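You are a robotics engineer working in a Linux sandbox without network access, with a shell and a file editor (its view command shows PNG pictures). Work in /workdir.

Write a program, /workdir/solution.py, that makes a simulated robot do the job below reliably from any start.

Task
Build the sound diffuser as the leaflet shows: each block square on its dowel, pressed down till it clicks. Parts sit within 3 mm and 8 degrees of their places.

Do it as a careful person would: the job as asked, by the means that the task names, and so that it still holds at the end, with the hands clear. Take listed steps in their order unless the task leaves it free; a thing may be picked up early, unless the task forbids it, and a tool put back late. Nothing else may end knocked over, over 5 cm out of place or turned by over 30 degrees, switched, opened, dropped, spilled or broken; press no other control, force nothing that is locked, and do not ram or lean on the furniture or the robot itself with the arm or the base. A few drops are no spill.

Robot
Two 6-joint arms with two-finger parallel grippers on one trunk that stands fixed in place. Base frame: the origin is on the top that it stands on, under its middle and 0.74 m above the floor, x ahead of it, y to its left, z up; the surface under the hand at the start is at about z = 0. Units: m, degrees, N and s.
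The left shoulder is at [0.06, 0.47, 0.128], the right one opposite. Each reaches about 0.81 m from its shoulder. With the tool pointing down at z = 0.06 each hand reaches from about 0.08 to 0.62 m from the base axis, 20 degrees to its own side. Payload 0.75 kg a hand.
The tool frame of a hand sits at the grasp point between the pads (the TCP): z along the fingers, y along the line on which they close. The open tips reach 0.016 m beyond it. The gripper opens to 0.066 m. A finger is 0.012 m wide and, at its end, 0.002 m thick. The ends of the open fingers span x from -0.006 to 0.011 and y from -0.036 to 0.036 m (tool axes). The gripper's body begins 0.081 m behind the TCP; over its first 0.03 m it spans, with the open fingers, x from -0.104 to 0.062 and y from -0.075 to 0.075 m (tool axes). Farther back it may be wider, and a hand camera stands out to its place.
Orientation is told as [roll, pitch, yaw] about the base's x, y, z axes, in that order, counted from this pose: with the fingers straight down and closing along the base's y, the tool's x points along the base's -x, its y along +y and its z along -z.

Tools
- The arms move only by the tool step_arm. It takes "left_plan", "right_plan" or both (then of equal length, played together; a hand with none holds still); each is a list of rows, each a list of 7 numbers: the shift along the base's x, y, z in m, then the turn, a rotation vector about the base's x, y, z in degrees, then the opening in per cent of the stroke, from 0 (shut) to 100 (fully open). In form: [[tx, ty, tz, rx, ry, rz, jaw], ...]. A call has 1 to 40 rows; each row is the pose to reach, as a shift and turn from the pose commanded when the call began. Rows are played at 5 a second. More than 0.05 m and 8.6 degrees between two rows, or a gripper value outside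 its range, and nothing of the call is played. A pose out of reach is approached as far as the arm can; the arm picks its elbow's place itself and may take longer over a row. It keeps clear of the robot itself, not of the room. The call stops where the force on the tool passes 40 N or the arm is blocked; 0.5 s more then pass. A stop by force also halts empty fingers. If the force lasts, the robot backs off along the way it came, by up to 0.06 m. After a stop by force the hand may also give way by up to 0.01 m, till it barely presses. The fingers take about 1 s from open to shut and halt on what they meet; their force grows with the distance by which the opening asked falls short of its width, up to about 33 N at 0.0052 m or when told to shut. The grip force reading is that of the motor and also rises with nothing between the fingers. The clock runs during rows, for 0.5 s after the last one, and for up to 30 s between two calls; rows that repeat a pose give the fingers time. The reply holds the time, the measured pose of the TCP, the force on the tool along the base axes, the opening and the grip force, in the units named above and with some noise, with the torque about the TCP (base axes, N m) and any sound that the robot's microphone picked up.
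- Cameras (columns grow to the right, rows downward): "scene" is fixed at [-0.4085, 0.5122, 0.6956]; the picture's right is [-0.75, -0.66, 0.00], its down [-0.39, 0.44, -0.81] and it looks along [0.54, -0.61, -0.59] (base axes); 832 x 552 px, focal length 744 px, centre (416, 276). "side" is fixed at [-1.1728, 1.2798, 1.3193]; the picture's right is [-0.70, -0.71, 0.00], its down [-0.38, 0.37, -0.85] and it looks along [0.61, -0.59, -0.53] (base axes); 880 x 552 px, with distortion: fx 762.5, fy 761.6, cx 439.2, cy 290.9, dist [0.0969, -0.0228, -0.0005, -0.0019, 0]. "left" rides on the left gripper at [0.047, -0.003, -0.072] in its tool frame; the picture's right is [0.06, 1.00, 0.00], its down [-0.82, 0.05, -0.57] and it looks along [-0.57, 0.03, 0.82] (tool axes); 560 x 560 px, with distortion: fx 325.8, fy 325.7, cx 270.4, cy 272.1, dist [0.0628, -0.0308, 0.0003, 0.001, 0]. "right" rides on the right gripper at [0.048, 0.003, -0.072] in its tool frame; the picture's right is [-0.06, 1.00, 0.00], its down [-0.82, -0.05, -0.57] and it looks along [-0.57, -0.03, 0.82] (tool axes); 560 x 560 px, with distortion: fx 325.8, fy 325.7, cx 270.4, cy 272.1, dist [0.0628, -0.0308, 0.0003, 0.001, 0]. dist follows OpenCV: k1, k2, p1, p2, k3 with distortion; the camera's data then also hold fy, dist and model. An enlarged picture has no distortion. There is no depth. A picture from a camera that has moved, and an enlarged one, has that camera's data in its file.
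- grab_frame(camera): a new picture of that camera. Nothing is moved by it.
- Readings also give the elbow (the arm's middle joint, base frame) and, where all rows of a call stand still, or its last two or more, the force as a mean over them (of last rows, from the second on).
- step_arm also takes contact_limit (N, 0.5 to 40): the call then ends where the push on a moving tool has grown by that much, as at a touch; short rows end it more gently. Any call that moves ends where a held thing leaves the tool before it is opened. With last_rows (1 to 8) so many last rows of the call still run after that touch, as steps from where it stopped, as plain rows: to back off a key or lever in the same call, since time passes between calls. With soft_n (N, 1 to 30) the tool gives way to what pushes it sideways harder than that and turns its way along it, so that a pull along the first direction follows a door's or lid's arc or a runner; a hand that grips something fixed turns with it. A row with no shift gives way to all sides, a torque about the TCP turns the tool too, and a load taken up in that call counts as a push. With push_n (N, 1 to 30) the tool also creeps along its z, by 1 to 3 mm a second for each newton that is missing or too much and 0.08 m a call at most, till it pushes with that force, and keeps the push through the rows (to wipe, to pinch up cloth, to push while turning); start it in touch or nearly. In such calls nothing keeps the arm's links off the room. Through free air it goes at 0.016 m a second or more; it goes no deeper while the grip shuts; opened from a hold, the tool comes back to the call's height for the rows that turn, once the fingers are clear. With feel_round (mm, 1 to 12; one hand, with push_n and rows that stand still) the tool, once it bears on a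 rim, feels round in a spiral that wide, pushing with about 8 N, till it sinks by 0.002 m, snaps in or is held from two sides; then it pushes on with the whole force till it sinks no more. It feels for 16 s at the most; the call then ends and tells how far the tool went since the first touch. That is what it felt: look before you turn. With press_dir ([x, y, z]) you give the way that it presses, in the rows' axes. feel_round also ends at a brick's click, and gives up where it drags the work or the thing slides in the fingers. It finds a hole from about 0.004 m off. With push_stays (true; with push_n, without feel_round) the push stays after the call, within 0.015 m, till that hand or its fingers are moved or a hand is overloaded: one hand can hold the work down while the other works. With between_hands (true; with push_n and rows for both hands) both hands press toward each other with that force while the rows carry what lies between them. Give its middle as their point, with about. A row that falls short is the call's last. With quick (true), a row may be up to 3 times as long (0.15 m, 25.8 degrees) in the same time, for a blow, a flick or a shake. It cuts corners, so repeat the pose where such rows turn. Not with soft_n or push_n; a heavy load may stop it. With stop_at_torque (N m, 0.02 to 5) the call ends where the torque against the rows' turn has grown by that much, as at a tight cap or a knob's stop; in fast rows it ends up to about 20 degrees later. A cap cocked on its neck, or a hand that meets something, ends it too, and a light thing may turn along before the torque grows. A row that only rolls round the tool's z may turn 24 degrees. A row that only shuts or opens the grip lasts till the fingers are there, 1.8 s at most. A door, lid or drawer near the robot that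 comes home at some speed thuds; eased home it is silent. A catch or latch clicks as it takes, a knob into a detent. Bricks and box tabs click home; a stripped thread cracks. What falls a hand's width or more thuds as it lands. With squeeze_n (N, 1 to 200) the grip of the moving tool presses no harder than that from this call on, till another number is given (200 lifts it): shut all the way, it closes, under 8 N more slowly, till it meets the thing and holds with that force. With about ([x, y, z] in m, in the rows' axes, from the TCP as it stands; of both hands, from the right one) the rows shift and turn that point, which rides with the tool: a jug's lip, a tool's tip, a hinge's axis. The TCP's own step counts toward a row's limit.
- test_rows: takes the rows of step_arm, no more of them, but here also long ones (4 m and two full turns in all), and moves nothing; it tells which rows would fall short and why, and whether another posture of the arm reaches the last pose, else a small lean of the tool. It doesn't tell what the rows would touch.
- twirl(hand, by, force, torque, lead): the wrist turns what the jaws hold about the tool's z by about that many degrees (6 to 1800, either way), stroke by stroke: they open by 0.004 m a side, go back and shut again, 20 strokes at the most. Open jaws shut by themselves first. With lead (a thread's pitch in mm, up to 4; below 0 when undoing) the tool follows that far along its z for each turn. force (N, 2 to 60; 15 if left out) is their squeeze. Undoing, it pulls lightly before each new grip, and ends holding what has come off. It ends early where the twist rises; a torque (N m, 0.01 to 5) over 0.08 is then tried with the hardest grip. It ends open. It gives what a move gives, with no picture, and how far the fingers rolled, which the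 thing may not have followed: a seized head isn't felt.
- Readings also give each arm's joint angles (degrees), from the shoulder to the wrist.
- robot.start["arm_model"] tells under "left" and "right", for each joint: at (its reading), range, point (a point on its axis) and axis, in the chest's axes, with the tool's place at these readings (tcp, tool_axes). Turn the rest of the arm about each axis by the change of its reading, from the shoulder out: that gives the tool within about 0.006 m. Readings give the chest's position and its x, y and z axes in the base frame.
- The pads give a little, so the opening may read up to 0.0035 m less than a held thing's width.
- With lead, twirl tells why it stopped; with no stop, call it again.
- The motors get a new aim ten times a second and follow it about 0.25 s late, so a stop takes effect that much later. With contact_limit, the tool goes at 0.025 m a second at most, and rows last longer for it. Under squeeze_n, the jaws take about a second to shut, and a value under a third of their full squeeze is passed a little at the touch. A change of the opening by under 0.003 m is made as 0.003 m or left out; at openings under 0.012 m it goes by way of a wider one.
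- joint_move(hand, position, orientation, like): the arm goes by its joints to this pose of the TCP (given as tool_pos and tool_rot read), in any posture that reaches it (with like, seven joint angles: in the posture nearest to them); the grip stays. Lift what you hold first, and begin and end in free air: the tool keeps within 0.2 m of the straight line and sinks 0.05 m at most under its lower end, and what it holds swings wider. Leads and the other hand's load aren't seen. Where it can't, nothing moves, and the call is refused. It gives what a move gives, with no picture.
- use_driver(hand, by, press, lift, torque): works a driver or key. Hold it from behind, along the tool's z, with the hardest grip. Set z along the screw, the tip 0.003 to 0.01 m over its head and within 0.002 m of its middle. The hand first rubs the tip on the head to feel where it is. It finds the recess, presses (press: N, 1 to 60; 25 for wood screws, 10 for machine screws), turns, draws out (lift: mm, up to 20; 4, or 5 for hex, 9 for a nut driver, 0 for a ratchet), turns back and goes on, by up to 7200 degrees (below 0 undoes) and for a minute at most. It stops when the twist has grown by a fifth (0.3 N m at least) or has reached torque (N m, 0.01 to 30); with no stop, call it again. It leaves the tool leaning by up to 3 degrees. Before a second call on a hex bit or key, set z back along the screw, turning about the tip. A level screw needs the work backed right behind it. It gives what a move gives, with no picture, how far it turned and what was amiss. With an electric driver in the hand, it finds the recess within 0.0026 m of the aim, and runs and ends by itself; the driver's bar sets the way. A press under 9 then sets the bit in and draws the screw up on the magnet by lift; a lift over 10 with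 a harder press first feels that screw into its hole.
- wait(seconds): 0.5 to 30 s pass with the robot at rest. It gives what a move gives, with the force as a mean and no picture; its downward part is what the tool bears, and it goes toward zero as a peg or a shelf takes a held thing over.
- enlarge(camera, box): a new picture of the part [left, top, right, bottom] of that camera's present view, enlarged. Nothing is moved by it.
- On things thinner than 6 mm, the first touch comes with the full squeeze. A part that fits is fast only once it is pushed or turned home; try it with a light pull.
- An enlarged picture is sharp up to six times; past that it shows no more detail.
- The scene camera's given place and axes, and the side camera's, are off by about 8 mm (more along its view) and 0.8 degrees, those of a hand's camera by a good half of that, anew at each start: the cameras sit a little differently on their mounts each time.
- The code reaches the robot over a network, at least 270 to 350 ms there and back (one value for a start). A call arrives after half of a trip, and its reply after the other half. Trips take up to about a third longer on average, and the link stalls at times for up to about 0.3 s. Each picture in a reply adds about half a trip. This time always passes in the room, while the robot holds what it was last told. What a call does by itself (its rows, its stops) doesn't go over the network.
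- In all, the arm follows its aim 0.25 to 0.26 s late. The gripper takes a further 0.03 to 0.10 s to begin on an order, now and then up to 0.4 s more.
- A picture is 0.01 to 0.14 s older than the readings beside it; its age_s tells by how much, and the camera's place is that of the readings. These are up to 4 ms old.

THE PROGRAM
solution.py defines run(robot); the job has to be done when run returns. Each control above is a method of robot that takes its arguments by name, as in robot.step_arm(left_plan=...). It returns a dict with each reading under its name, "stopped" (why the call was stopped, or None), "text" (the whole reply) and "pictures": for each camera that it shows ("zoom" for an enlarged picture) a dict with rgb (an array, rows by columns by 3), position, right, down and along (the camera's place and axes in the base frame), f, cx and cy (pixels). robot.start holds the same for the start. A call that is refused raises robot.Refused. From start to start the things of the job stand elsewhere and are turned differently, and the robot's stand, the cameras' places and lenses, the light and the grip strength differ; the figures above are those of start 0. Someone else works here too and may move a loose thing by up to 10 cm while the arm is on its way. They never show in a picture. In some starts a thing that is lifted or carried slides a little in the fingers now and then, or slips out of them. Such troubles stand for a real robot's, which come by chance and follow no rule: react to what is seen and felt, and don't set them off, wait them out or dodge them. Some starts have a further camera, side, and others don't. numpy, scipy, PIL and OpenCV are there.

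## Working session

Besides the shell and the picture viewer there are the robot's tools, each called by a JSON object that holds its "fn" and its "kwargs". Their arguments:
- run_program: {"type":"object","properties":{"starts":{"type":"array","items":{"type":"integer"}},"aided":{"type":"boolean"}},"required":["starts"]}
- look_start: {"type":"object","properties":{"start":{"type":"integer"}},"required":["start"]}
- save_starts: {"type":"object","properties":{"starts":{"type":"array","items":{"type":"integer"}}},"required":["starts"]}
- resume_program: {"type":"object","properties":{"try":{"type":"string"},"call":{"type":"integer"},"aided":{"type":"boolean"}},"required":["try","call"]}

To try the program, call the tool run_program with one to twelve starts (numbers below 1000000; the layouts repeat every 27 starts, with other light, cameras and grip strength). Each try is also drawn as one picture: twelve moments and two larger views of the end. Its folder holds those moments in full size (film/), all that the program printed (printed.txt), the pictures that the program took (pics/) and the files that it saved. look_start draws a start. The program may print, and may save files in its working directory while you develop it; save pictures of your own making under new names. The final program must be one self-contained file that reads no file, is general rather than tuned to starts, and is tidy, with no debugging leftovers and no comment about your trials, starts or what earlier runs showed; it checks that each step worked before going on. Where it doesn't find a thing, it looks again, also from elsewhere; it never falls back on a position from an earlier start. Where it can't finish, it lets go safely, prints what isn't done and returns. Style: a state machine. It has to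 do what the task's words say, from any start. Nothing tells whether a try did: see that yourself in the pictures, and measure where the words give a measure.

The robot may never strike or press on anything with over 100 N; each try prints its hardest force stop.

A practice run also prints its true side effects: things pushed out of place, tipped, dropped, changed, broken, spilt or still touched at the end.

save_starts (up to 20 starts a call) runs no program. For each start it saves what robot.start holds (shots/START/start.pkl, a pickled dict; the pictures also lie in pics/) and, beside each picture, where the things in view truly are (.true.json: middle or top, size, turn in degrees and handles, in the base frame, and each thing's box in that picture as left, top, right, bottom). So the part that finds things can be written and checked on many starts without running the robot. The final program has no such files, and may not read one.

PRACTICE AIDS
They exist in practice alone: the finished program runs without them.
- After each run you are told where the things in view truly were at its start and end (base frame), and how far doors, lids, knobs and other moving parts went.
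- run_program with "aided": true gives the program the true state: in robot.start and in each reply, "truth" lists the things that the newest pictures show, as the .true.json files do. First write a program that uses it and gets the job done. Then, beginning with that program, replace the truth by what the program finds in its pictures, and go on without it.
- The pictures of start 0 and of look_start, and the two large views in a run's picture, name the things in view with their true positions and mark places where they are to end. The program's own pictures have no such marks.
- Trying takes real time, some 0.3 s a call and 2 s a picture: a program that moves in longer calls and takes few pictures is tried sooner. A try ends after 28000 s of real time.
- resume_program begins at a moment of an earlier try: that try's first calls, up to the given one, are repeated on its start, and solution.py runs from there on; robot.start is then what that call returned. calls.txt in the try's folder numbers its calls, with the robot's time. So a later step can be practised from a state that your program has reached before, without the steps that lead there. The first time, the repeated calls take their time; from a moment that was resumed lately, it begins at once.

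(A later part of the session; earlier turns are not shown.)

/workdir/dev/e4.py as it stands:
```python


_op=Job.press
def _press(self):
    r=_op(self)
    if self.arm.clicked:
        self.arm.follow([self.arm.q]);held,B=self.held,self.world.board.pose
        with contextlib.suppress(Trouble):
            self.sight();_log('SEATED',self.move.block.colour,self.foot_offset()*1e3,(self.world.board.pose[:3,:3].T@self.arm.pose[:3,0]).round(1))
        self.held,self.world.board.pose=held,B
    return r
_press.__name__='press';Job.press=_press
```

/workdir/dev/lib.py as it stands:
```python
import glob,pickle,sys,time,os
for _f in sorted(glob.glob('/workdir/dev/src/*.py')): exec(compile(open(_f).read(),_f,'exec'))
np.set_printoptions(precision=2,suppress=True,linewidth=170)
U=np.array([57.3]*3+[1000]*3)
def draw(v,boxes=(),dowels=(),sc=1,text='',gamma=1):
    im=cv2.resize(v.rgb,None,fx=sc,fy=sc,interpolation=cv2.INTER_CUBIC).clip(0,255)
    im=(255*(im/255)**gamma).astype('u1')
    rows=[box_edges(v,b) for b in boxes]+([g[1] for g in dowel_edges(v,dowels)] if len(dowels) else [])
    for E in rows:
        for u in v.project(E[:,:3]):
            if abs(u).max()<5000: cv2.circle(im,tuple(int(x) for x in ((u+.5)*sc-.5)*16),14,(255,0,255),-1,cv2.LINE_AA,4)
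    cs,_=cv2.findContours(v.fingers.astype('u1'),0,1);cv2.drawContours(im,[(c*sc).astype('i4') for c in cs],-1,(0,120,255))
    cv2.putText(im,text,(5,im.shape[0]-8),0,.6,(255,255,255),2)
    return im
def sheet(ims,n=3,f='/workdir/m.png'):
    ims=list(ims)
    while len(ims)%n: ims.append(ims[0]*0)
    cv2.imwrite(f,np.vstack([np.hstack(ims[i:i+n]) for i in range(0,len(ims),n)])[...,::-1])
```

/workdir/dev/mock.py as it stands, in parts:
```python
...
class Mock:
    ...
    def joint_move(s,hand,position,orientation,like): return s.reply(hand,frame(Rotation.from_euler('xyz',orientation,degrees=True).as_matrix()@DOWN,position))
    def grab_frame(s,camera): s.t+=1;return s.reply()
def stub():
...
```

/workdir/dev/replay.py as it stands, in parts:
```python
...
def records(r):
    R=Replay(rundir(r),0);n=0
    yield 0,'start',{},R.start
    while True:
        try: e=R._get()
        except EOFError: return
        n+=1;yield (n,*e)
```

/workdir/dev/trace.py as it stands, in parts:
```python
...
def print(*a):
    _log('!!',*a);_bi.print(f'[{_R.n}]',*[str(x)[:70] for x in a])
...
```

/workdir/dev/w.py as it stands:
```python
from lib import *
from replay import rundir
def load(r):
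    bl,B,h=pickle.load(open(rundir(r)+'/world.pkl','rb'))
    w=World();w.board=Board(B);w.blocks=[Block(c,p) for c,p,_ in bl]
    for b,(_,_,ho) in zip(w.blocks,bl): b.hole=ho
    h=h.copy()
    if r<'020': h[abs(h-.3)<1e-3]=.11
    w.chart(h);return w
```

```bash
cd /workdir/dev; rm -rf src_v3; cp -r src src_v3
cut -c1-140 /tmp/mockall.txt; sort -n /tmp/mem.txt | tail -1; ls ../runs/023_start0 ../runs/023_start0/film; du -sh ../runs; df -h /workdir | tail -1
```

```text
022_start1 [852] All blocks are pressed home.
seated 20 calls 852 sim 1722 cpu 129
022_start2 [842] All blocks are pressed home.
seated 20 calls 842 sim 1687 cpu 99
022_start3 [804] All blocks are pressed home.
seated 20 calls 804 sim 1632 cpu 78
022_start4 [892] All blocks are pressed home.
seated 20 calls 892 sim 1797 cpu 127
022_start5 [837] All blocks are pressed home.
seated 20 calls 837 sim 1699 cpu 123
022_start8 [807] All blocks are pressed home.
seated 20 calls 807 sim 1609 cpu 110
022_start9 [813] All blocks are pressed home.
seated 20 calls 813 sim 1635 cpu 103
022_start19 [828] All blocks are pressed home.
seated 20 calls 828 sim 1650 cpu 161
020_start6 [763] All blocks are pressed home.
seated 20 calls 763 sim 1553 cpu 59
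020_start10 [816] All blocks are pressed home.
seated 20 calls 816 sim 1619 cpu 113
020_start12 [790] finish: no free way for the right arm
[794] All blocks are pressed home.
seated 20 calls 794 sim 1609 cpu 86
020_start13 [804] All blocks are pressed home.
seated 20 calls 804 sim 1623 cpu 109
020_start15 [786] All blocks are pressed home.
seated 20 calls 786 sim 1578 cpu 92
020_start17 [824] All blocks are pressed home.
seated 20 calls 824 sim 1665 cpu 114
019_start7 [796] All blocks are pressed home.
seated 20 calls 796 sim 1614 cpu 91
019_start14 [787] All blocks are pressed home.
seated 20 calls 787 sim 1604 cpu 99
3046
../runs/023_start0:
calls.txt
film
film.png
pics
printed.txt
rec.pkl
solution.py
trace.txt
world.pkl

../runs/023_start0/film:
00_0s.png
01_57s.png
02_111s.png
03_210s.png
04_323s.png
05_498s.png
06_737s.png
07_915s.png
08_1131s.png
09_1471s.png
10_1812s.png
11_2223s.png
5.4G	../runs
/dev/vda        252G  7.2G   75G   9% /
```

View /workdir/runs/023_start1/film.png

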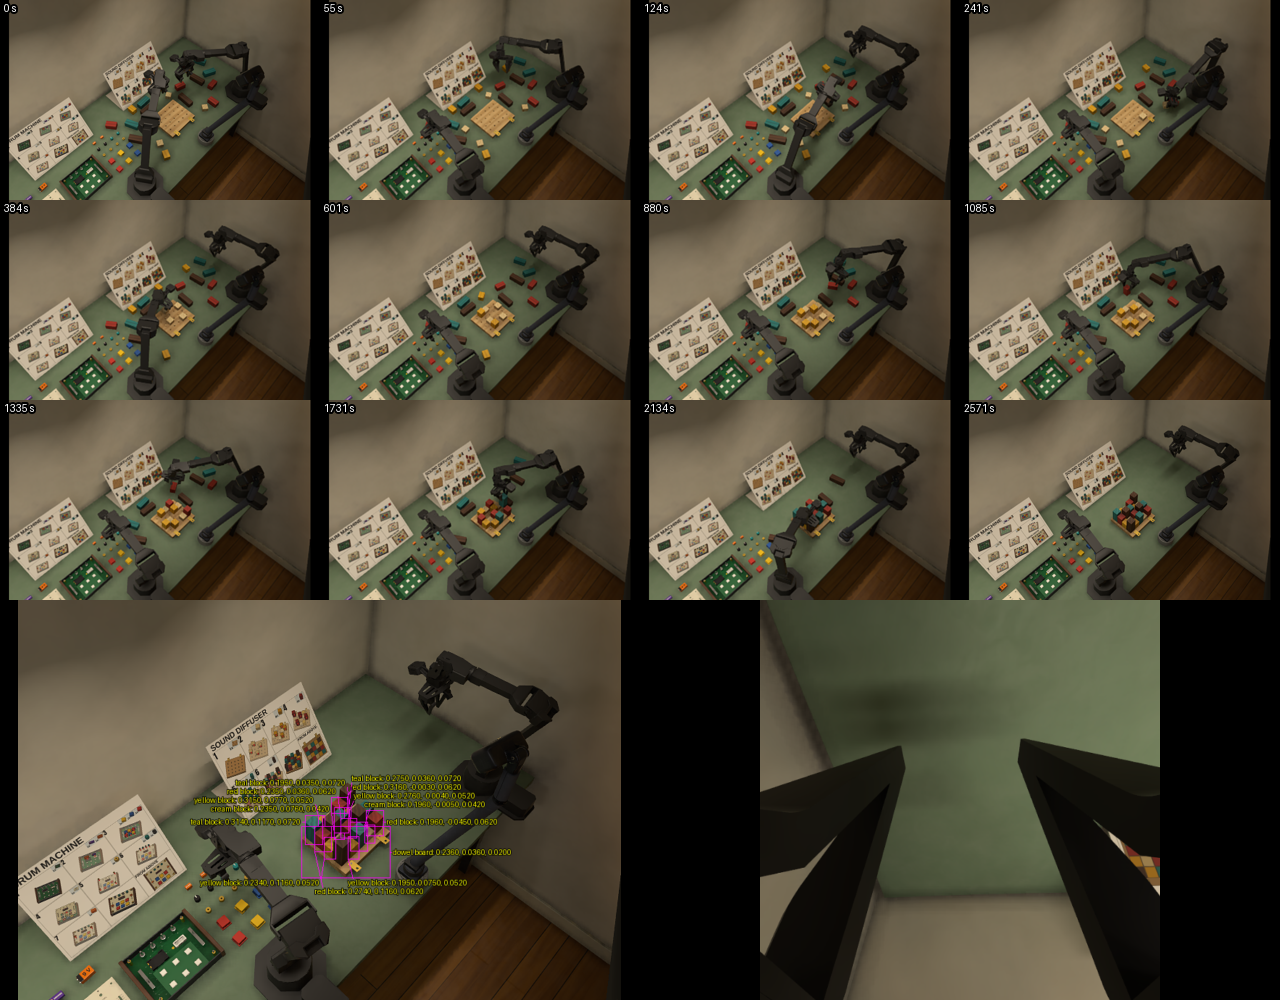

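```bash
cd /workdir/dev; cat > endv.py <<'E'
"""endv.py run: the finished boards, cropped from each try's last film frame"""
from lib import *
from replay import records
ims=[]
for d in sorted(glob.glob(f'/workdir/runs/{sys.argv[1]}_*'),key=lambda d:int(d.split('start')[-1])):
    im=cv2.imread(sorted(glob.glob(d+'/film/*'))[-1])[...,::-1];t=np.float32(im)
    m=cv2.blur(np.float32((t[...,0]>2.2*t[...,1])&(t[...,0]>45)),(61,61))*cv2.blur(np.float32(t[...,1]>1.7*t[...,0]),(61,61));m[int(.72*len(m)):]=0;m[:,:im.shape[1]//3]=0
    r,c=np.unravel_index(m.argmax(),m.shape);r=max(r,75);crop=cv2.resize(im[r-70:r+80,c-85:c+85],None,fx=2.3,fy=2.3,interpolation=cv2.INTER_CUBIC)
    crop=np.uint8(255*np.clip(crop/np.percentile(crop,99),0,1)**.65);cv2.putText(crop,d.split('_')[-1],(5,20),0,.7,(255,255,255),2);ims.append(crop)
sheet(ims,4)
E
python3 endv.py 023; python3 - <<'E'
from lib import *
from replay import records
best=[]
for n,name,kw,r in records('023_start3'):
    if name=='grab_frame' and n<70: best.append((n,r['pictures'][kw['camera']]['rgb']))
ims=[cv2.putText(cv2.resize(im,(280,280)),str(n),(5,20),0,.7,(255,255,255),2) for n,im in best]
cv2.imwrite('/tmp/x.png',np.vstack([np.hstack((ims+[ims[0]*0]*8)[i:i+8]) for i in range(0,len(ims),8)])[...,::-1])
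E
ls ../pics ../start0/pics; ls *.png ../m2.png
```

```text
../pics:

../start0/pics:
000_left.json
000_left.png
000_right.json
000_right.png
000_scene.json
000_scene.png
000_side.json
000_side.png
../m2.pngls: cannot access '*.png': No such file or directory
```

View /workdir/m.png

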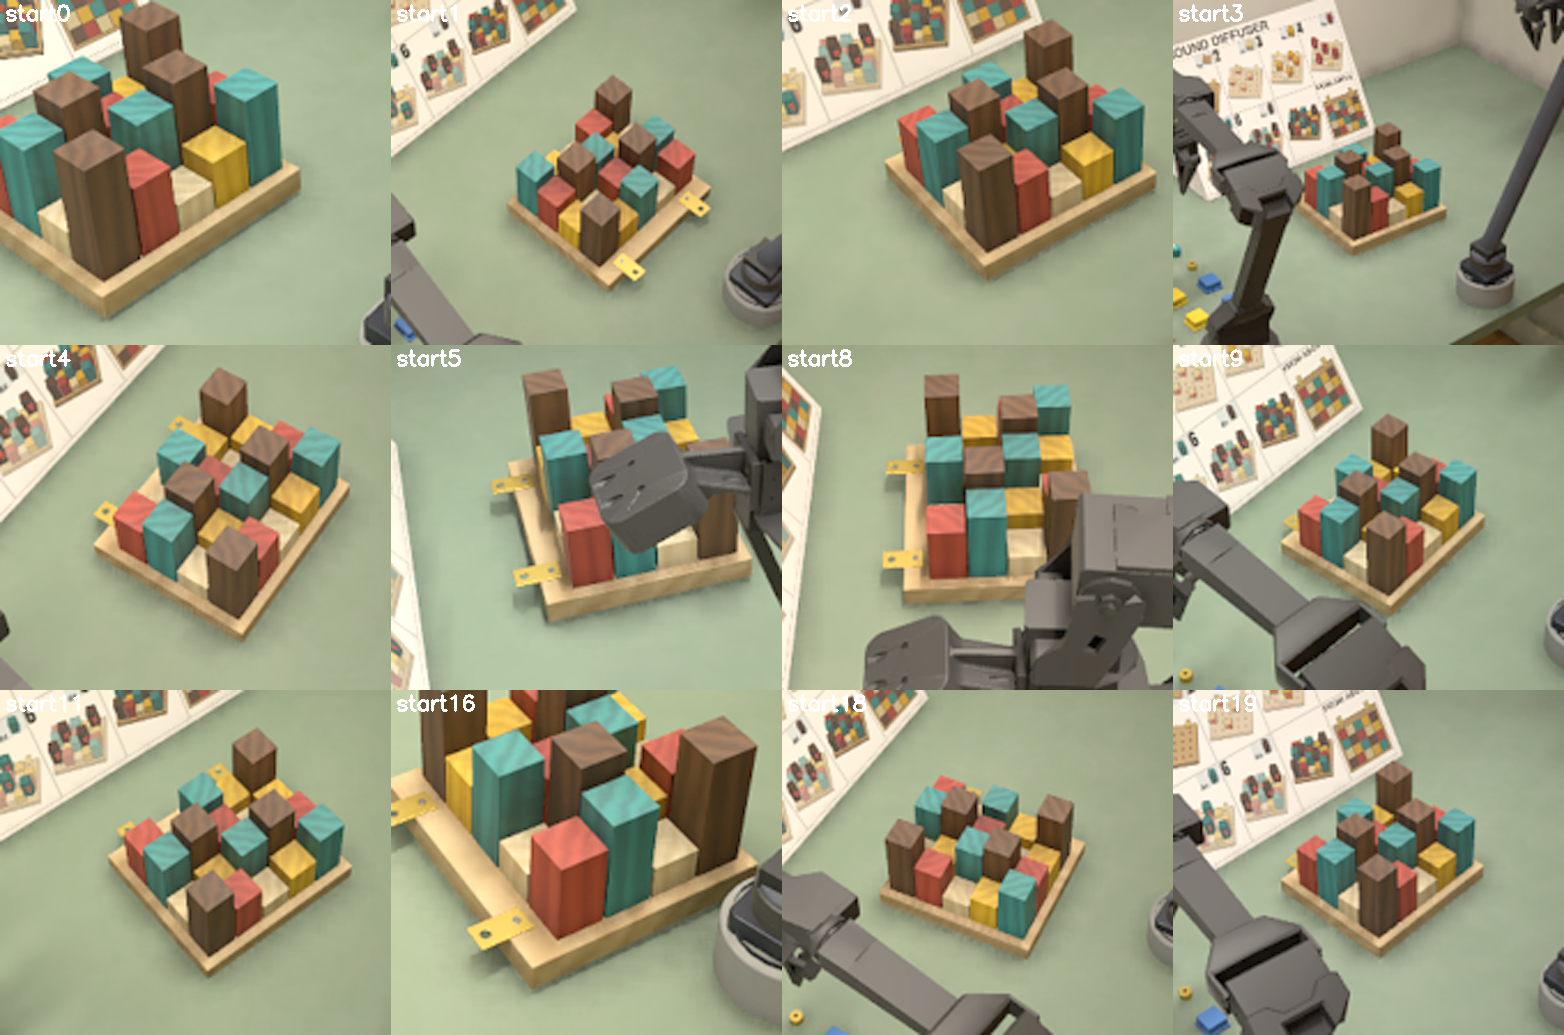

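```bash
cd /workdir; ls runs/00[1-3]*/pics | head -30; python3 - <<'E'
import glob,cv2,numpy as np
fs=sorted(glob.glob('/workdir/runs/00[1-3]*/pics/*zoom*.png'));print(len(fs),fs[:10])
ims=[cv2.resize(cv2.imread(f),(700,520)) for f in fs[:2]]
if ims: cv2.imwrite('/workdir/m.png',np.hstack(ims))
E
```

```text
runs/002_start0/pics:
000_left.json
000_left.png
000_right.json
000_right.png
000_scene.json
000_scene.png
000_side.json
000_side.png
003_left.json
003_left.png
004_zoom.json
004_zoom.png
008_left.json
008_left.png
009_zoom.json
009_zoom.png
010_scene.json
010_scene.png

runs/003_start0/pics:
000_left.json
000_left.png
000_right.json
000_right.png
000_scene.json
000_scene.png
000_side.json
000_side.png
002_left.json
2 ['/workdir/runs/002_start0/pics/004_zoom.png', '/workdir/runs/002_start0/pics/009_zoom.png']
```

View /workdir/m.png

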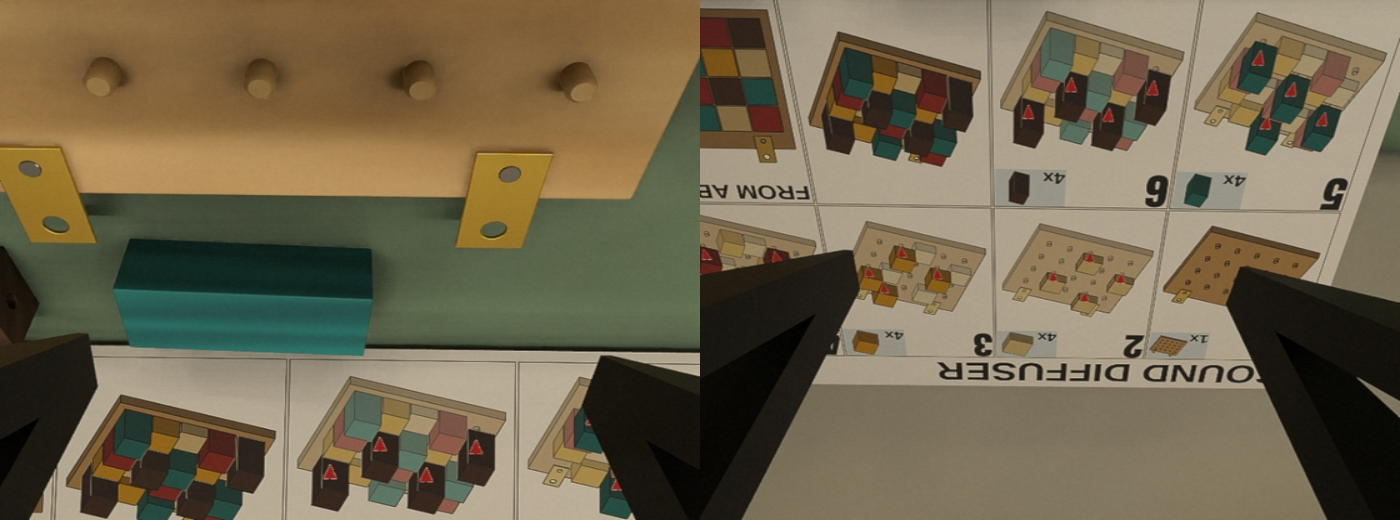

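```bash
cd /workdir/dev; for s in 0 1 2 4 5 8 9 11 19; do echo == $s; grep -e '!!' -e SEARCHED -e TAMPED -e SLIDE ../runs/023_start$s/trace.txt | grep -v 'All blocks' | sed -e 's/the held thing left the tool.*/DROP/' -e 's/stopped in //' | cut -c1-210; done; cat st.py t14.py; python3 st.py 023
```

```text
== 0
[431 880] !! take: row 5 (left hand): DROP
[444 908] SEARCHED missing [] new ['red [216 278  19] z[ 0.75 -0.66  0.  ] yaw-41 h0.5'] gone []
[550 1121] !! set_down: row 7 (right hand): DROP
[564 1154] SEARCHED missing [] new ['red [ 486 -386   35] z[-0. -0. -1.] yaw-4 h2.8'] gone []
== 1
[121 280] !! take: missed the cream block
[134 303] SEARCHED missing [] new ['cream [180 316  15] z[-0. -0.  1.] yaw67 h1.6'] gone ['cream [183 229  16] z[-0.01  0.    1.  ] yaw60 h3.8']
[411 871] !! line_up: row 5 (right hand): DROP
[424 896] SEARCHED missing [] new ['red [ 334 -263   19] z[0.85 0.53 0.  ] yaw32 h0.0'] gone []
[435 928] !! take: row 5 (right hand): DROP
[448 954] SEARCHED missing [] new ['red [ 323 -263   18] z[0.97 0.25 0.  ] yaw15 h0.0'] gone []
[461 990] !! set_down: row 23 (right hand): DROP
[474 1020] SEARCHED missing [] new ['red [426 -93  18] z[0.11 0.99 0.  ] yaw84 h0.6'] gone []
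[547 1183] !! line_up: row 15 (right hand): DROP
[560 1206] SEARCHED missing [] new ['red [481  20  18] z[0.95 0.3  0.  ] yaw17 h1.1'] gone []
[847 1811] !! set_down: row 7 (right hand): DROP
[860 1839] SEARCHED missing [] new ['teal [ 462 -336   19] z[-0.76 -0.65 -0.  ] yaw-140 h0.5'] gone []
== 2
[500 1002] MOVE red [ 110 -342   18] z[-0.91  0.41 -0.  ] yaw156 h0.0 right SLIDE 0.42 0 None [ 155.1 -264.2   17.9] cpu81
[511 1032] !! take: something is in the fingers' way
[525 1064] SEARCHED missing [] new [] gone []
[525 1064] MOVE red [ 109 -341   19] z[-0.91  0.41 -0.  ] yaw156 h4.1 right SLIDE 0.41 0 None [ 146.9 -275.7   18.9] cpu90
[549 1113] SEARCHED missing [] new [] gone []
[1008 2008] !! take: row 5 (left hand): DROP
[1022 2038] SEARCHED missing [] new ['brown [532 301  21] z[0.2  0.98 0.  ] yaw78 h0.3'] gone []
== 4
[895 1790] !! insert: the teal block doesn't go down
[914 1830] SEARCHED missing [] new [] gone []
== 5
[70 181] !! approach: the cream block isn't where it was
[83 207] SEARCHED missing [] new ['cream [435 329  15] z[-0.  0.  1.] yaw22 h2.3'] gone ['cream [379 289  15] z[-0. -0.  1.] yaw16 h2.7']
[139 312] !! line_up: can't see how the cream block sits in the fingers
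[172 381] SEARCHED missing [] new ['cream [ 268 -224   15] z[-0.  0.  1.] yaw30 h1.4'] gone ['cream [ 267 -223   15] z[0. 0. 1.] yaw-60 h3.0']
[1049 2302] !! take: row 5 (right hand): DROP
[1062 2329] SEARCHED missing [] new ['brown [437 -92  17] z[ 0.99  0.14 -0.  ] yaw8 h0.0'] gone []
[1103 2435] !! take: row 5 (left hand): DROP
[1116 2460] SEARCHED missing [] new ['brown [ 299 -132   55] z[0. 0. 1.] yaw31 h2.8'] gone []
[1124 2479] !! take: row 5 (right hand): DROP
[1137 2503] SEARCHED missing [] new ['brown [ 296 -135   55] z[0. 0. 1.] yaw32 h4.0'] gone []
== 8
[295 597] !! approach: the yellow block isn't where it was
[309 630] SEARCHED missing [] new ['yellow [480 290  21] z[-0.91  0.41 -0.  ] yaw156 h0.8'] gone ['yellow [567 269  19] z[-0.94  0.34 -0.01] yaw160 h3.0']
[936 1930] !! line_up: row 7 (right hand): DROP
[949 1954] SEARCHED missing [] new ['brown [ 491 -166   20] z[ 0.39  0.92 -0.  ] yaw67 h0.9'] gone []
== 9
[130 267] MOVE cream [ 167 -388   15] z[-0.  0.  1.] yaw73 h0.0 right SLIDE 0.53 0 None [ 224.7 -372.7   15.2] cpu24
[154 315] SEARCHED missing [] new [] gone []
[186 376] !! take: missed the yellow block
[200 405] SEARCHED missing [] new ['yellow [103 112  19] z[-0.5   0.86  0.  ] yaw120 h0.7'] gone ['yellow [153  57  19] z[-0.55  0.83 -0.  ] yaw124 h2.0']
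== 11
[74 191] !! take: missed the cream block
[87 219] SEARCHED missing [] new ['cream [239 334  16] z[-0. -0.  1.] yaw1 h2.9'] gone ['cream [309 350  16] z[-0.   -0.01  1.  ] yaw3 h3.8']
[174 386] MOVE cream [116 357  16] z[ 0. -0.  1.] yaw72 h0.9 left SLIDE 0.89 0 None [ 93.2 269.7  16.4] cpu30
[197 431] SEARCHED missing [] new [] gone []
== 19
[546 1211] !! approach: a block has been moved
[559 1238] SEARCHED missing [] new ['brown [ 395 -337   19] z[-0.43  0.9  -0.  ] yaw116 h0.0'] gone []
[973 2038] !! take: row 5 (right hand): DROP
[986 2065] SEARCHED missing [] new ['brown [ 396 -341   19] z[-0.42  0.91 -0.  ] yaw115 h0.6'] gone []
import sys,re,glob,numpy as np,collections
np.set_printoptions(precision=1,suppress=True,linewidth=150)
S=collections.defaultdict(list)
for f in sorted(glob.glob(f'/workdir/runs/{sys.argv[1]}*/trace.txt')):
    T=open(f).read().split('MOVE')[1:];row=[]
    for t in T:
        if 'push' not in t and 'go down' not in t: continue
        col=t.split()[0];feet=[np.array(x.split(),float) for x in re.findall(r' foot \[(.*?)\]',t)]
        pushes=re.findall(r'push (\d+) \[.*?, .*?, (.*?)\]',t);se=re.search(r'SEATED \w+ \[(.*?)\]',t)
        n=len(feet)-(se is not None);row.append(f'{col[0]}{n}'+('' if pushes else '!'))
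        if pushes: S['force'].append(float(pushes[-1][1]));S['np'].append(len(pushes));S['in'].append(feet[n-1])
        S['out']+=[x for x in feet[:n-1] if x[2]<16]
        if se: S['seat'+col].append(np.array(se[1].split(),float))
    print(f.split('/')[3],' '.join(row))
print('force',np.percentile(S['force'],[0,25,50,75,100]),collections.Counter(S['np']))
for k in S:
    if k.startswith('seat'): print(k,len(S[k]),np.mean(S[k],0),np.std(S[k],0),np.abs(S[k]).max(0))
I,O=np.array(S['in']),np.array(S['out']);ri,ro=np.hypot(*I[:,:2].T),np.hypot(*O[:,:2].T)
b=[0,.5,1,1.5,2,2.5,3,9];print('in ',np.histogram(ri,b)[0],'z',np.percentile(I[:,2],[0,50,100]));print('out',np.histogram(ro,b)[0],'z',np.histogram(O[:,2],np.arange(8,17))[0])
import sys,re,glob,numpy as np,collections
np.set_printoptions(precision=1,suppress=True,linewidth=150)
for f in sorted(glob.glob(f'/workdir/runs/{sys.argv[1]}*/trace.txt')):
    T=open(f).read().split('MOVE')[1:];rows=collections.defaultdict(list)
    for t in T:
        se=re.search(r'SEATED (\w+) \[(.*?)\] \[(.*?)\]',t)
        if not se: continue
        side,lean=re.search(r'(left|right) lean(-?\d+)',t).groups()
        o=np.array(se[2].split(),float);x=np.array(se[3].split(),float)[:2];x/=np.linalg.norm(x)
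        n=len(re.findall(r' foot \[',t))-1
        feet=[np.array(x_.split(),float) for x_ in re.findall(r' foot \[(.*?)\]',t)];i=feet[-2]
        rows[side].append(f'{se[1][0]}{lean}/{n}({o[:2]@x:.1f},{o[1]*x[0]-o[0]*x[1]:.1f},{o[2]:.1f}|{i[:2]@x:.1f},{i[1]*x[0]-i[0]*x[1]:.1f})')
    for s in rows: print(f.split('/')[3][4:],s,' '.join(rows[s]))
023_start0 c3 c1 c1 c1 y2 y2 y3 y3 r2 r4 r3 r3 t3 t4 t4 t7 b4 b7 b5 b7
023_start1 c1 c1 c1 c1 y2 y2 y3 y2 r2 r3 r3 r3 t4 t4 t4 t3 b3 b4 b7 b6
023_start11 c1 c1 c1 c1 y2 y2 y2 y4 r2 r3 r3 r3 t4 t4 t4 t5 b3 b5 b4 b5
023_start16 c2 c1 c1 c2 y3 y3 y2 y2 r2 r4 r3 r3 t4 t3 t4 t4 b3 b5 b6 b5
023_start18 c1 c1 c1 c1 y2 y2 y4 y2 r3 r3 r3 r3 t4 t3 t4 t4 b3 b5 b6 b5
023_start19 c1 c1 c1 c1 y2 y2 y2 y3 r2 r3 r3 r4 t5 t4 t4 t17 b4 b5 b6 b5
023_start2 c2 c1 c1 c2 y2 y2 y2 y3 r3 r2 r3 r3 t3 t5 t4 t4 b4 b3 b5 b5
023_start3 c5 c1 c1 c1 y2 y2 y3 y2 r2 r3 r3 r4 t3 t5 t4 t7 b4 b3 b6 b5
023_start4 c2 c1 c1 c2 y2 y2 y3 y3 r2 r5 r3 r3 t4 t3 t19! t4 t5 b3 b5 b5 b17
023_start5 c1 c1 c1 c1 y3 y2 y2 y3 r2 r3 r3 r6 t4 t3 t5 t4 b3 b5 b4 b8
023_start8 c1 c1 c1 c1 y2 y2 y2 y5 r2 r3 r3 r3 t3 t5 t4 t5 b5 b3 b5 b5
023_start9 c1 c1 c1 c1 y2 y2 y3 y2 r2 r4 r3 r3 t3 t4 t4 t4 b9 b3 b8 b5
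force [15.5 17.3 18.5 19.8 25.9] Counter({1: 204, 2: 36})
seatcream 42 [0.2 0.1 0.2] [0.7 0.3 0.4] [1.3 1.  0.8]
seatyellow 47 [-0.1 -0.1  0. ] [0.6 0.4 0.3] [1.5 1.1 0.6]
seatred 48 [-0.   0.1 -0.2] [0.6 0.5 0.3] [1.2 1.8 0.8]
seatteal 48 [-0.   0.4 -0.2] [0.2 0.6 0.3] [0.5 2.1 0.9]
seatbrown 48 [-0.1  0.1 -0.1] [0.8 0.4 0.4] [2.4 1.1 1.5]
in  [ 72 120  37   7   4   0   0] z [1.  4.3 8. ]
out [ 7 22 12 19 13 10 33] z [ 2  5 18 78 11  2  0  0]
```

```bash
cd /workdir/dev; cat tr.sh; ./tr.sh 023_start4 770 850 | cut -c1-130 | grep -v settle | head -60; echo; ./tr.sh 023_start4 1195 1300 | cut -c1-130 | grep -e MOVE -e foot -e SEATED
```

```text
#!/bin/bash
# tr.sh run from to
awk -v a=$2 -v b=$3 '{n=substr($1,2)+0} n>=a && n<=b' /workdir/runs/$1/trace.txt | cut -c1-${4:-165}
[773 1589]  hold fits2 sup0.98 n92 [-0.6  0.4  0.3 -0.4  0.2 -0.6]
[775 1596]  hold fits1 sup0.99 n93 [-0.4 -0.4 -0.3  0.1  0.1  0.3]
[779 1603] MOVE teal [ 255 -128   45] z[0. 0. 1.] yaw120 h1.2 left lean18 r0 d16 0.13 0.16 (0, 2) [324.8  60.9  72.9] cpu173
[783 1616]  seen fits2 sup1.00 n52 [-0.  -0.  -0.6 -1.9 -1.  -0.1] 4.1
[788 1624]  hold fits2 sup0.98 n84 [-0.5  0.2 -0.1 -1.9 -0.3 -0. ]
[790 1630]  hold fits1 sup0.92 n79 [-0.  -0.5 -0.1  0.2  0.  -0. ]
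[790 1630]  board fits7 sup0.87 n137 [-0.5 -0.2 -0.2 -0.3 -0.9 -0.1]
[792 1632]  hold fits1 sup0.92 n79 [-0.  0. -0. -0.  0. -0.]
[792 1632]  board fits7 sup0.83 n151 [0.1 0.1 0.1 0.1 0.1 0.1]
[794 1637]    foot [ 0.4  2.4 62.5]
[796 1639]  hold fits1 sup1.00 n73 [-0.1 -0.2 -0.1 -0.2  0.   0.1]
[796 1639]  board fits7 sup0.85 n176 [ 0.  -0.   0.1  0.1 -0.1  0.5]
[798 1643]    foot [-0.2  2.1 40.5]
[800 1645]  hold fits1 sup0.98 n63 [ 0.1 -0.   0.1  0.  -0.1  0. ]
[800 1645]  board fits7 sup0.81 n180 [ 0.   0.1  0.1  0.  -0.4  0.1]
[804 1652]    foot [-1.3  1.  19.3]
[806 1654]  hold fits1 sup1.00 n57 [-0.  0. -0.  0. -0.  0.]
[806 1654]  board fits7 sup0.74 n165 [ 0.1 -0.1  0.  -0.1  0.4 -0.3]
[810 1661]    foot [ 1.3  0.9 11.2]
[812 1663]  hold fits1 sup0.98 n56 [-0.   0.5  0.1  0.3  0.  -0.2]
[812 1663]  board fits7 sup0.77 n167 [-0.1 -0.  -0.   0.2  0.1 -0.2]
[816 1670]    foot [ 0.2  0.7 11.5]
[818 1672]  hold fits1 sup0.98 n56 [ 0.2  0.1 -0.   0.  -0.1 -0.1]
[818 1672]  board fits7 sup0.72 n158 [ 0.   0.1  0.  -0.  -0.3  0.3]
[822 1679]    foot [ 0.1  1.9 11. ]
[824 1681]  hold fits1 sup1.00 n57 [-0.3  1.   0.1  0.5  0.2 -0.3]
[824 1681]  board fits7 sup0.70 n152 [ 0.1 -0.1 -0.1 -0.1  0.  -0.2]
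[826 1685]    foot [ 0.5  0.8 11.1]
[828 1687]  hold fits1 sup0.96 n55 [-0.1  0.1 -0.1  0.1  0.  -0.1]
[828 1687]  board fits7 sup0.76 n168 [-0.1  0.2  0.2  0.2 -0.1  0.2]
[832 1694]    foot [-0.9  0.7 11.1]
[834 1696]  hold fits1 sup0.98 n56 [ 0.1 -0.2 -0.  -0.2 -0.  -0. ]
[834 1696]  board fits7 sup0.76 n165 [ 0.1  0.  -0.1 -0.2  0.2  0.1]
[838 1703]    foot [ 1.5  0.2 11.1]
[840 1705]  hold fits1 sup0.95 n54 [-0.  -0.   0.   0.  -0.  -0.1]
[840 1705]  board fits7 sup0.74 n163 [ 0.  -0.3 -0.   0.5  0.2 -0.6]
[842 1710]    foot [ 0.1  1.3 11.3]
[844 1711]  hold fits1 sup1.00 n57 [ 0.1 -0.  -0.1  0.  -0.1 -0.2]
[844 1711]  board fits7 sup0.74 n165 [ 0.1  0.1  0.1 -0.2  0.1  0.3]
[848 1719]    foot [-0.6 -0.3 11.1]
[850 1720]  hold fits1 sup0.98 n56 [ 0.2 -0.2 -0.1 -0.1 -0.1  0. ]
[850 1720]  board fits7 sup0.74 n165 [-0.1  0.1  0.1 -0.4 -0.2 -0. ]

[1195 2381] MOVE brown [ 539 -268   18] z[ 0.55  0.83 -0.  ] yaw57 h3.2 right lean-78 r0 d42 0.21 5.66 None [ 400. -124.   19.] cp
[1211 2421] MOVE brown [ 400 -123   19] z[-0.5  -0.87  0.  ] yaw-120 h3.0 right lean-66 r0 d42 0.1 2.82 None [ 308. -128.   55.] c
[1225 2448] MOVE brown [ 308 -128   55] z[0. 0. 1.] yaw-60 h3.6 left lean26 r0 d15 0.14 0.21 (1, 1) [284.1 101.7  83.8] cpu252
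[1240 2479]    foot [-0.4  0.3 79.7]
[1243 2484]    foot [-0.5  0.7 59.2]
[1246 2488]    foot [-0.6  0.5 39.6]
[1251 2496]    foot [ 1.2  0.5 20.4]
[1257 2505]    foot [ 4.   0.4 11.8]
[1263 2514]    foot [ 2.8  2.  11.4]
[1269 2523]    foot [ 2.8 -0.2 11.9]
[1274 2530]    foot [ 1.5  0.3 11.8]
[1280 2539]    foot [ 2.7 -0.4 11.9]
[1283 2544]    foot [ 4.2  0.4 11.6]
[1289 2553]    foot [ 2.6  1.8 11.3]
[1295 2562]    foot [ 3.  -0.9 11.5]
```

```bash
cd /workdir/dev; ./tr.sh 023_start4 1245 1330 | cut -c1-110 | grep -v -e ' board' | head -52; ./tr.sh 023_start4 850 950 | grep -e foot -e MOVE -e SEATED | cut -c1-130; awk '/MOVE teal/{s=""} {s=s"\n"$0} /foot/{n[NR]=1} /SEATED teal/{t=s} END{print t}' ../runs/023_start19/trace.txt | grep -e MOVE -e foot -e SEATED | cut -c1-120
```

```text
[1245 2485]  hold fits1 sup0.95 n69 [-0.2 -0.1 -0.2 -0.1  0.1  0. ]
[1245 2485]    settle 0 0.35
[1246 2488]    foot [-0.6  0.5 39.6]
[1248 2490]  hold fits1 sup0.94 n59 [-0.   0.   0.2  0.   0.  -0.1]
[1250 2494]    settle 2 0.96
[1251 2496]    foot [ 1.2  0.5 20.4]
[1253 2498]  hold fits1 sup0.95 n54 [-0.1 -0.1 -0.2  0.   0.1  0. ]
[1256 2503]    settle 3 1.12
[1257 2505]    foot [ 4.   0.4 11.8]
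[1259 2506]  hold fits1 sup0.91 n50 [ 0.   0.2  0.   0.   0.  -0.2]
[1262 2512]    settle 3 1.38
[1263 2514]    foot [ 2.8  2.  11.4]
[1265 2515]  hold fits1 sup0.95 n52 [ 0.1 -0.1 -0.1 -0.  -0.1 -0.3]
[1268 2521]    settle 3 0.97
[1269 2523]    foot [ 2.8 -0.2 11.9]
[1271 2524]  hold fits1 sup0.91 n50 [ 0.  -0.1  0.1 -0.2  0.  -0. ]
[1273 2528]    settle 2 0.63
[1274 2530]    foot [ 1.5  0.3 11.8]
[1276 2532]  hold fits1 sup0.95 n52 [-0.1 -0.2  0.1 -0.1  0.1 -0.1]
[1279 2537]    settle 3 1.95
[1280 2539]    foot [ 2.7 -0.4 11.9]
[1282 2541]  hold fits1 sup0.93 n52 [ 0.1 -0.2 -0.4 -0.3 -0.1  0. ]
[1282 2541]    settle 0 0.37
[1283 2544]    foot [ 4.2  0.4 11.6]
[1285 2546]  hold fits1 sup0.89 n49 [-0.1 -0.2  0.1 -0.2  0.1 -0.3]
[1288 2551]    settle 3 1.46
[1289 2553]    foot [ 2.6  1.8 11.3]
[1291 2555]  hold fits1 sup0.91 n51 [-0.  -0.2 -0.1 -0.2  0.  -0.1]
[1294 2560]    settle 3 2.16
[1295 2562]    foot [ 3.  -0.9 11.5]
[1297 2564]  hold fits1 sup0.93 n51 [-0.   0.8  0.1  0.3 -0.  -0.3]
[1300 2569]    settle 3 1.06
[1301 2571]    foot [ 4.6  0.1 11.5]
[1303 2573]  hold fits1 sup0.95 n52 [-0.  -0.3  0.2 -0.2  0.1 -0.3]
[1306 2578]    settle 3 2.98
[1307 2580]    foot [ 2.9 -0.2 11.7]
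[1309 2582]  hold fits1 sup0.95 n52 [ 0.  -0.  -0.1 -0.2 -0.  -0.2]
[1312 2587]    settle 3 1.83
[1313 2590]    foot [ 4.7 -0.7 11.9]
[1315 2591]  hold fits1 sup0.91 n50 [-0.  -0.2 -0.1 -0.2 -0.  -0.2]
[1316 2594]    settle 1 0.31
[1317 2596]    foot [ 3.1  1.6 11.8]
[1319 2597]  hold fits1 sup0.87 n48 [ 0.1  0.1  0.1 -0.1 -0.  -0.2]
[1322 2602]    settle 3 2.45
[1323 2605]    foot [-1.1 -0.   5.8]
[1324 2607]    < step_arm ['heard: snap'] None
[1324 2607]    push 18 [0.6, -1.4, 18.6] [ 0.4  0.2 -0.5]
[1326 2609]  hold fits1 sup0.92 n45 [ 0.2 -0.6 -0.2 -0.5 -0.2  0.2]
[1326 2609]    foot [ 1.1 -0.2 -0.1]
[1326 2609] SEATED brown [ 1.1 -0.2 -0.1] [-0.9 -0.  -0.4]
[1330 2619] !! All blocks are pressed home.
[854 1728]    foot [ 0.6  1.  11.2]
[860 1737]    foot [-0.1  0.9 11.4]
[866 1746]    foot [ 1.2  0.3 11.4]
[871 1754]    foot [ 0.   3.  11.1]
[877 1763]    foot [-1.4 -0.2 11. ]
[883 1772]    foot [ 2.   0.6 11.5]
[889 1781]    foot [ 0.   3.3 11. ]
[895 1790]    foot [-1.1 -0.5 11. ]
[914 1830] MOVE teal [ 255 -131   44] z[-0. -0.  1.] yaw-60 h4.1 left lean18 r0 d16 0.22 0.2 (2, 2) [244.3  61.6  72.1] cpu191
[927 1857]    foot [ 0.8  0.6 59.2]
[930 1861]    foot [-2.   0.8 40.6]
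[934 1868]    foot [-0.7 -1.  19.6]
[938 1874]    foot [-0.2 -0.2  4.3]
[941 1878]    foot [-0.1  0.3 -0.3]
[941 1878] SEATED teal [-0.1  0.3 -0.3] [ 0.   0.9 -0.3]
[944 1885] MOVE teal [ 360 -453   17] z[ 0.62 -0.78  0.  ] yaw-52 h1.1 right lean90 r0 d45 0.18 5.87 None [ 356. -428.   19.] cpu2
[802 1734] MOVE teal [303 225  45] z[0. 0. 1.] yaw-150 h2.0 left lean18 r0 d16 0.1 0.16 (0, 2) [387.5  33.1  73.5] cpu21
[815 1761]    foot [ 0.2  2.2 56.7]
[819 1767]    foot [-0.8  1.6 40.2]
[825 1776]    foot [ 0.5  1.3 20.6]
[831 1786]    foot [0.9 3.4 9.5]
[837 1795]    foot [-0.3  0.7 11. ]
[843 1804]    foot [-0.4  0.3 10.9]
[849 1814]    foot [ 0.7  0.3 11.1]
[855 1823]    foot [-0.7 -0.1 11. ]
[861 1832]    foot [ 0.5  0.  11.2]
[865 1838]    foot [ 0.4  2.  11.2]
[871 1848]    foot [-0.8 -0.8 11. ]
[877 1857]    foot [ 1.7  0.5 11.2]
[882 1864]    foot [-1.5 -0.  11.3]
[888 1874]    foot [ 0.2 -0.  10.8]
[894 1883]    foot [ 2.9  2.2 11.3]
[900 1892]    foot [-1.8 -0.3 11.2]
[906 1902]    foot [0.4 0.1 4.7]
[909 1906]    foot [ 0.1  1.3 -0.1]
[909 1906] SEATED teal [ 0.1  1.3 -0.1] [ 0.  -0.9 -0.4]
```

```bash
cd /workdir; ls dev dev/src; cat dev/build.sh; wc -l dev/src/*
```

```text
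dev:
a1.py
a2.py
a3.py
a4.py
a5.py
a6.py
a7.py
a8.py
arm0.py
build.sh
bv.py
col.py
e1.py
e2.py
e3.py
e4.py
e5.py
e6.py
ed.py
ed1.py
ed2.py
ed3.py
ed4.py
endv.py
fv.py
hm.py
kin.py
lib.py
mock.py
nw.py
p1.py
p2.py
p3.py
p4.py
pnp0.pkl
pnp4.pkl
replay.py
show.py
src
src_v1
src_v2
src_v3
st.py
stop.py
sv.py
t1.py
t10.py
t11.py
t12.py
t13.py
t14.py
t15.py
t16.py
t17.py
t18.py
t19.py
t2.py
t20.py
t21.py
t22.py
t23.py
t24.py
t25.py
t3.py
t4.py
t5.py
t6.py
t7.py
t8.py
t9.py
tr.sh
trace.py
vis0.py
w.py

dev/src:
a_base.py
b_vision.py
c_arm.py
d_world.py
e_plan.py
f_job.py
#!/bin/bash
# build.sh            -> final solution; build.sh probe.py -> sources plus a dev run()
cd /workdir/dev; cat src/*.py $@ > ../solution.py; python3 -m py_compile ../solution.py && wc -l ../solution.py
  185 dev/src/a_base.py
  356 dev/src/b_vision.py
  199 dev/src/c_arm.py
  264 dev/src/d_world.py
  258 dev/src/e_plan.py
  521 dev/src/f_job.py
 1783 total
```

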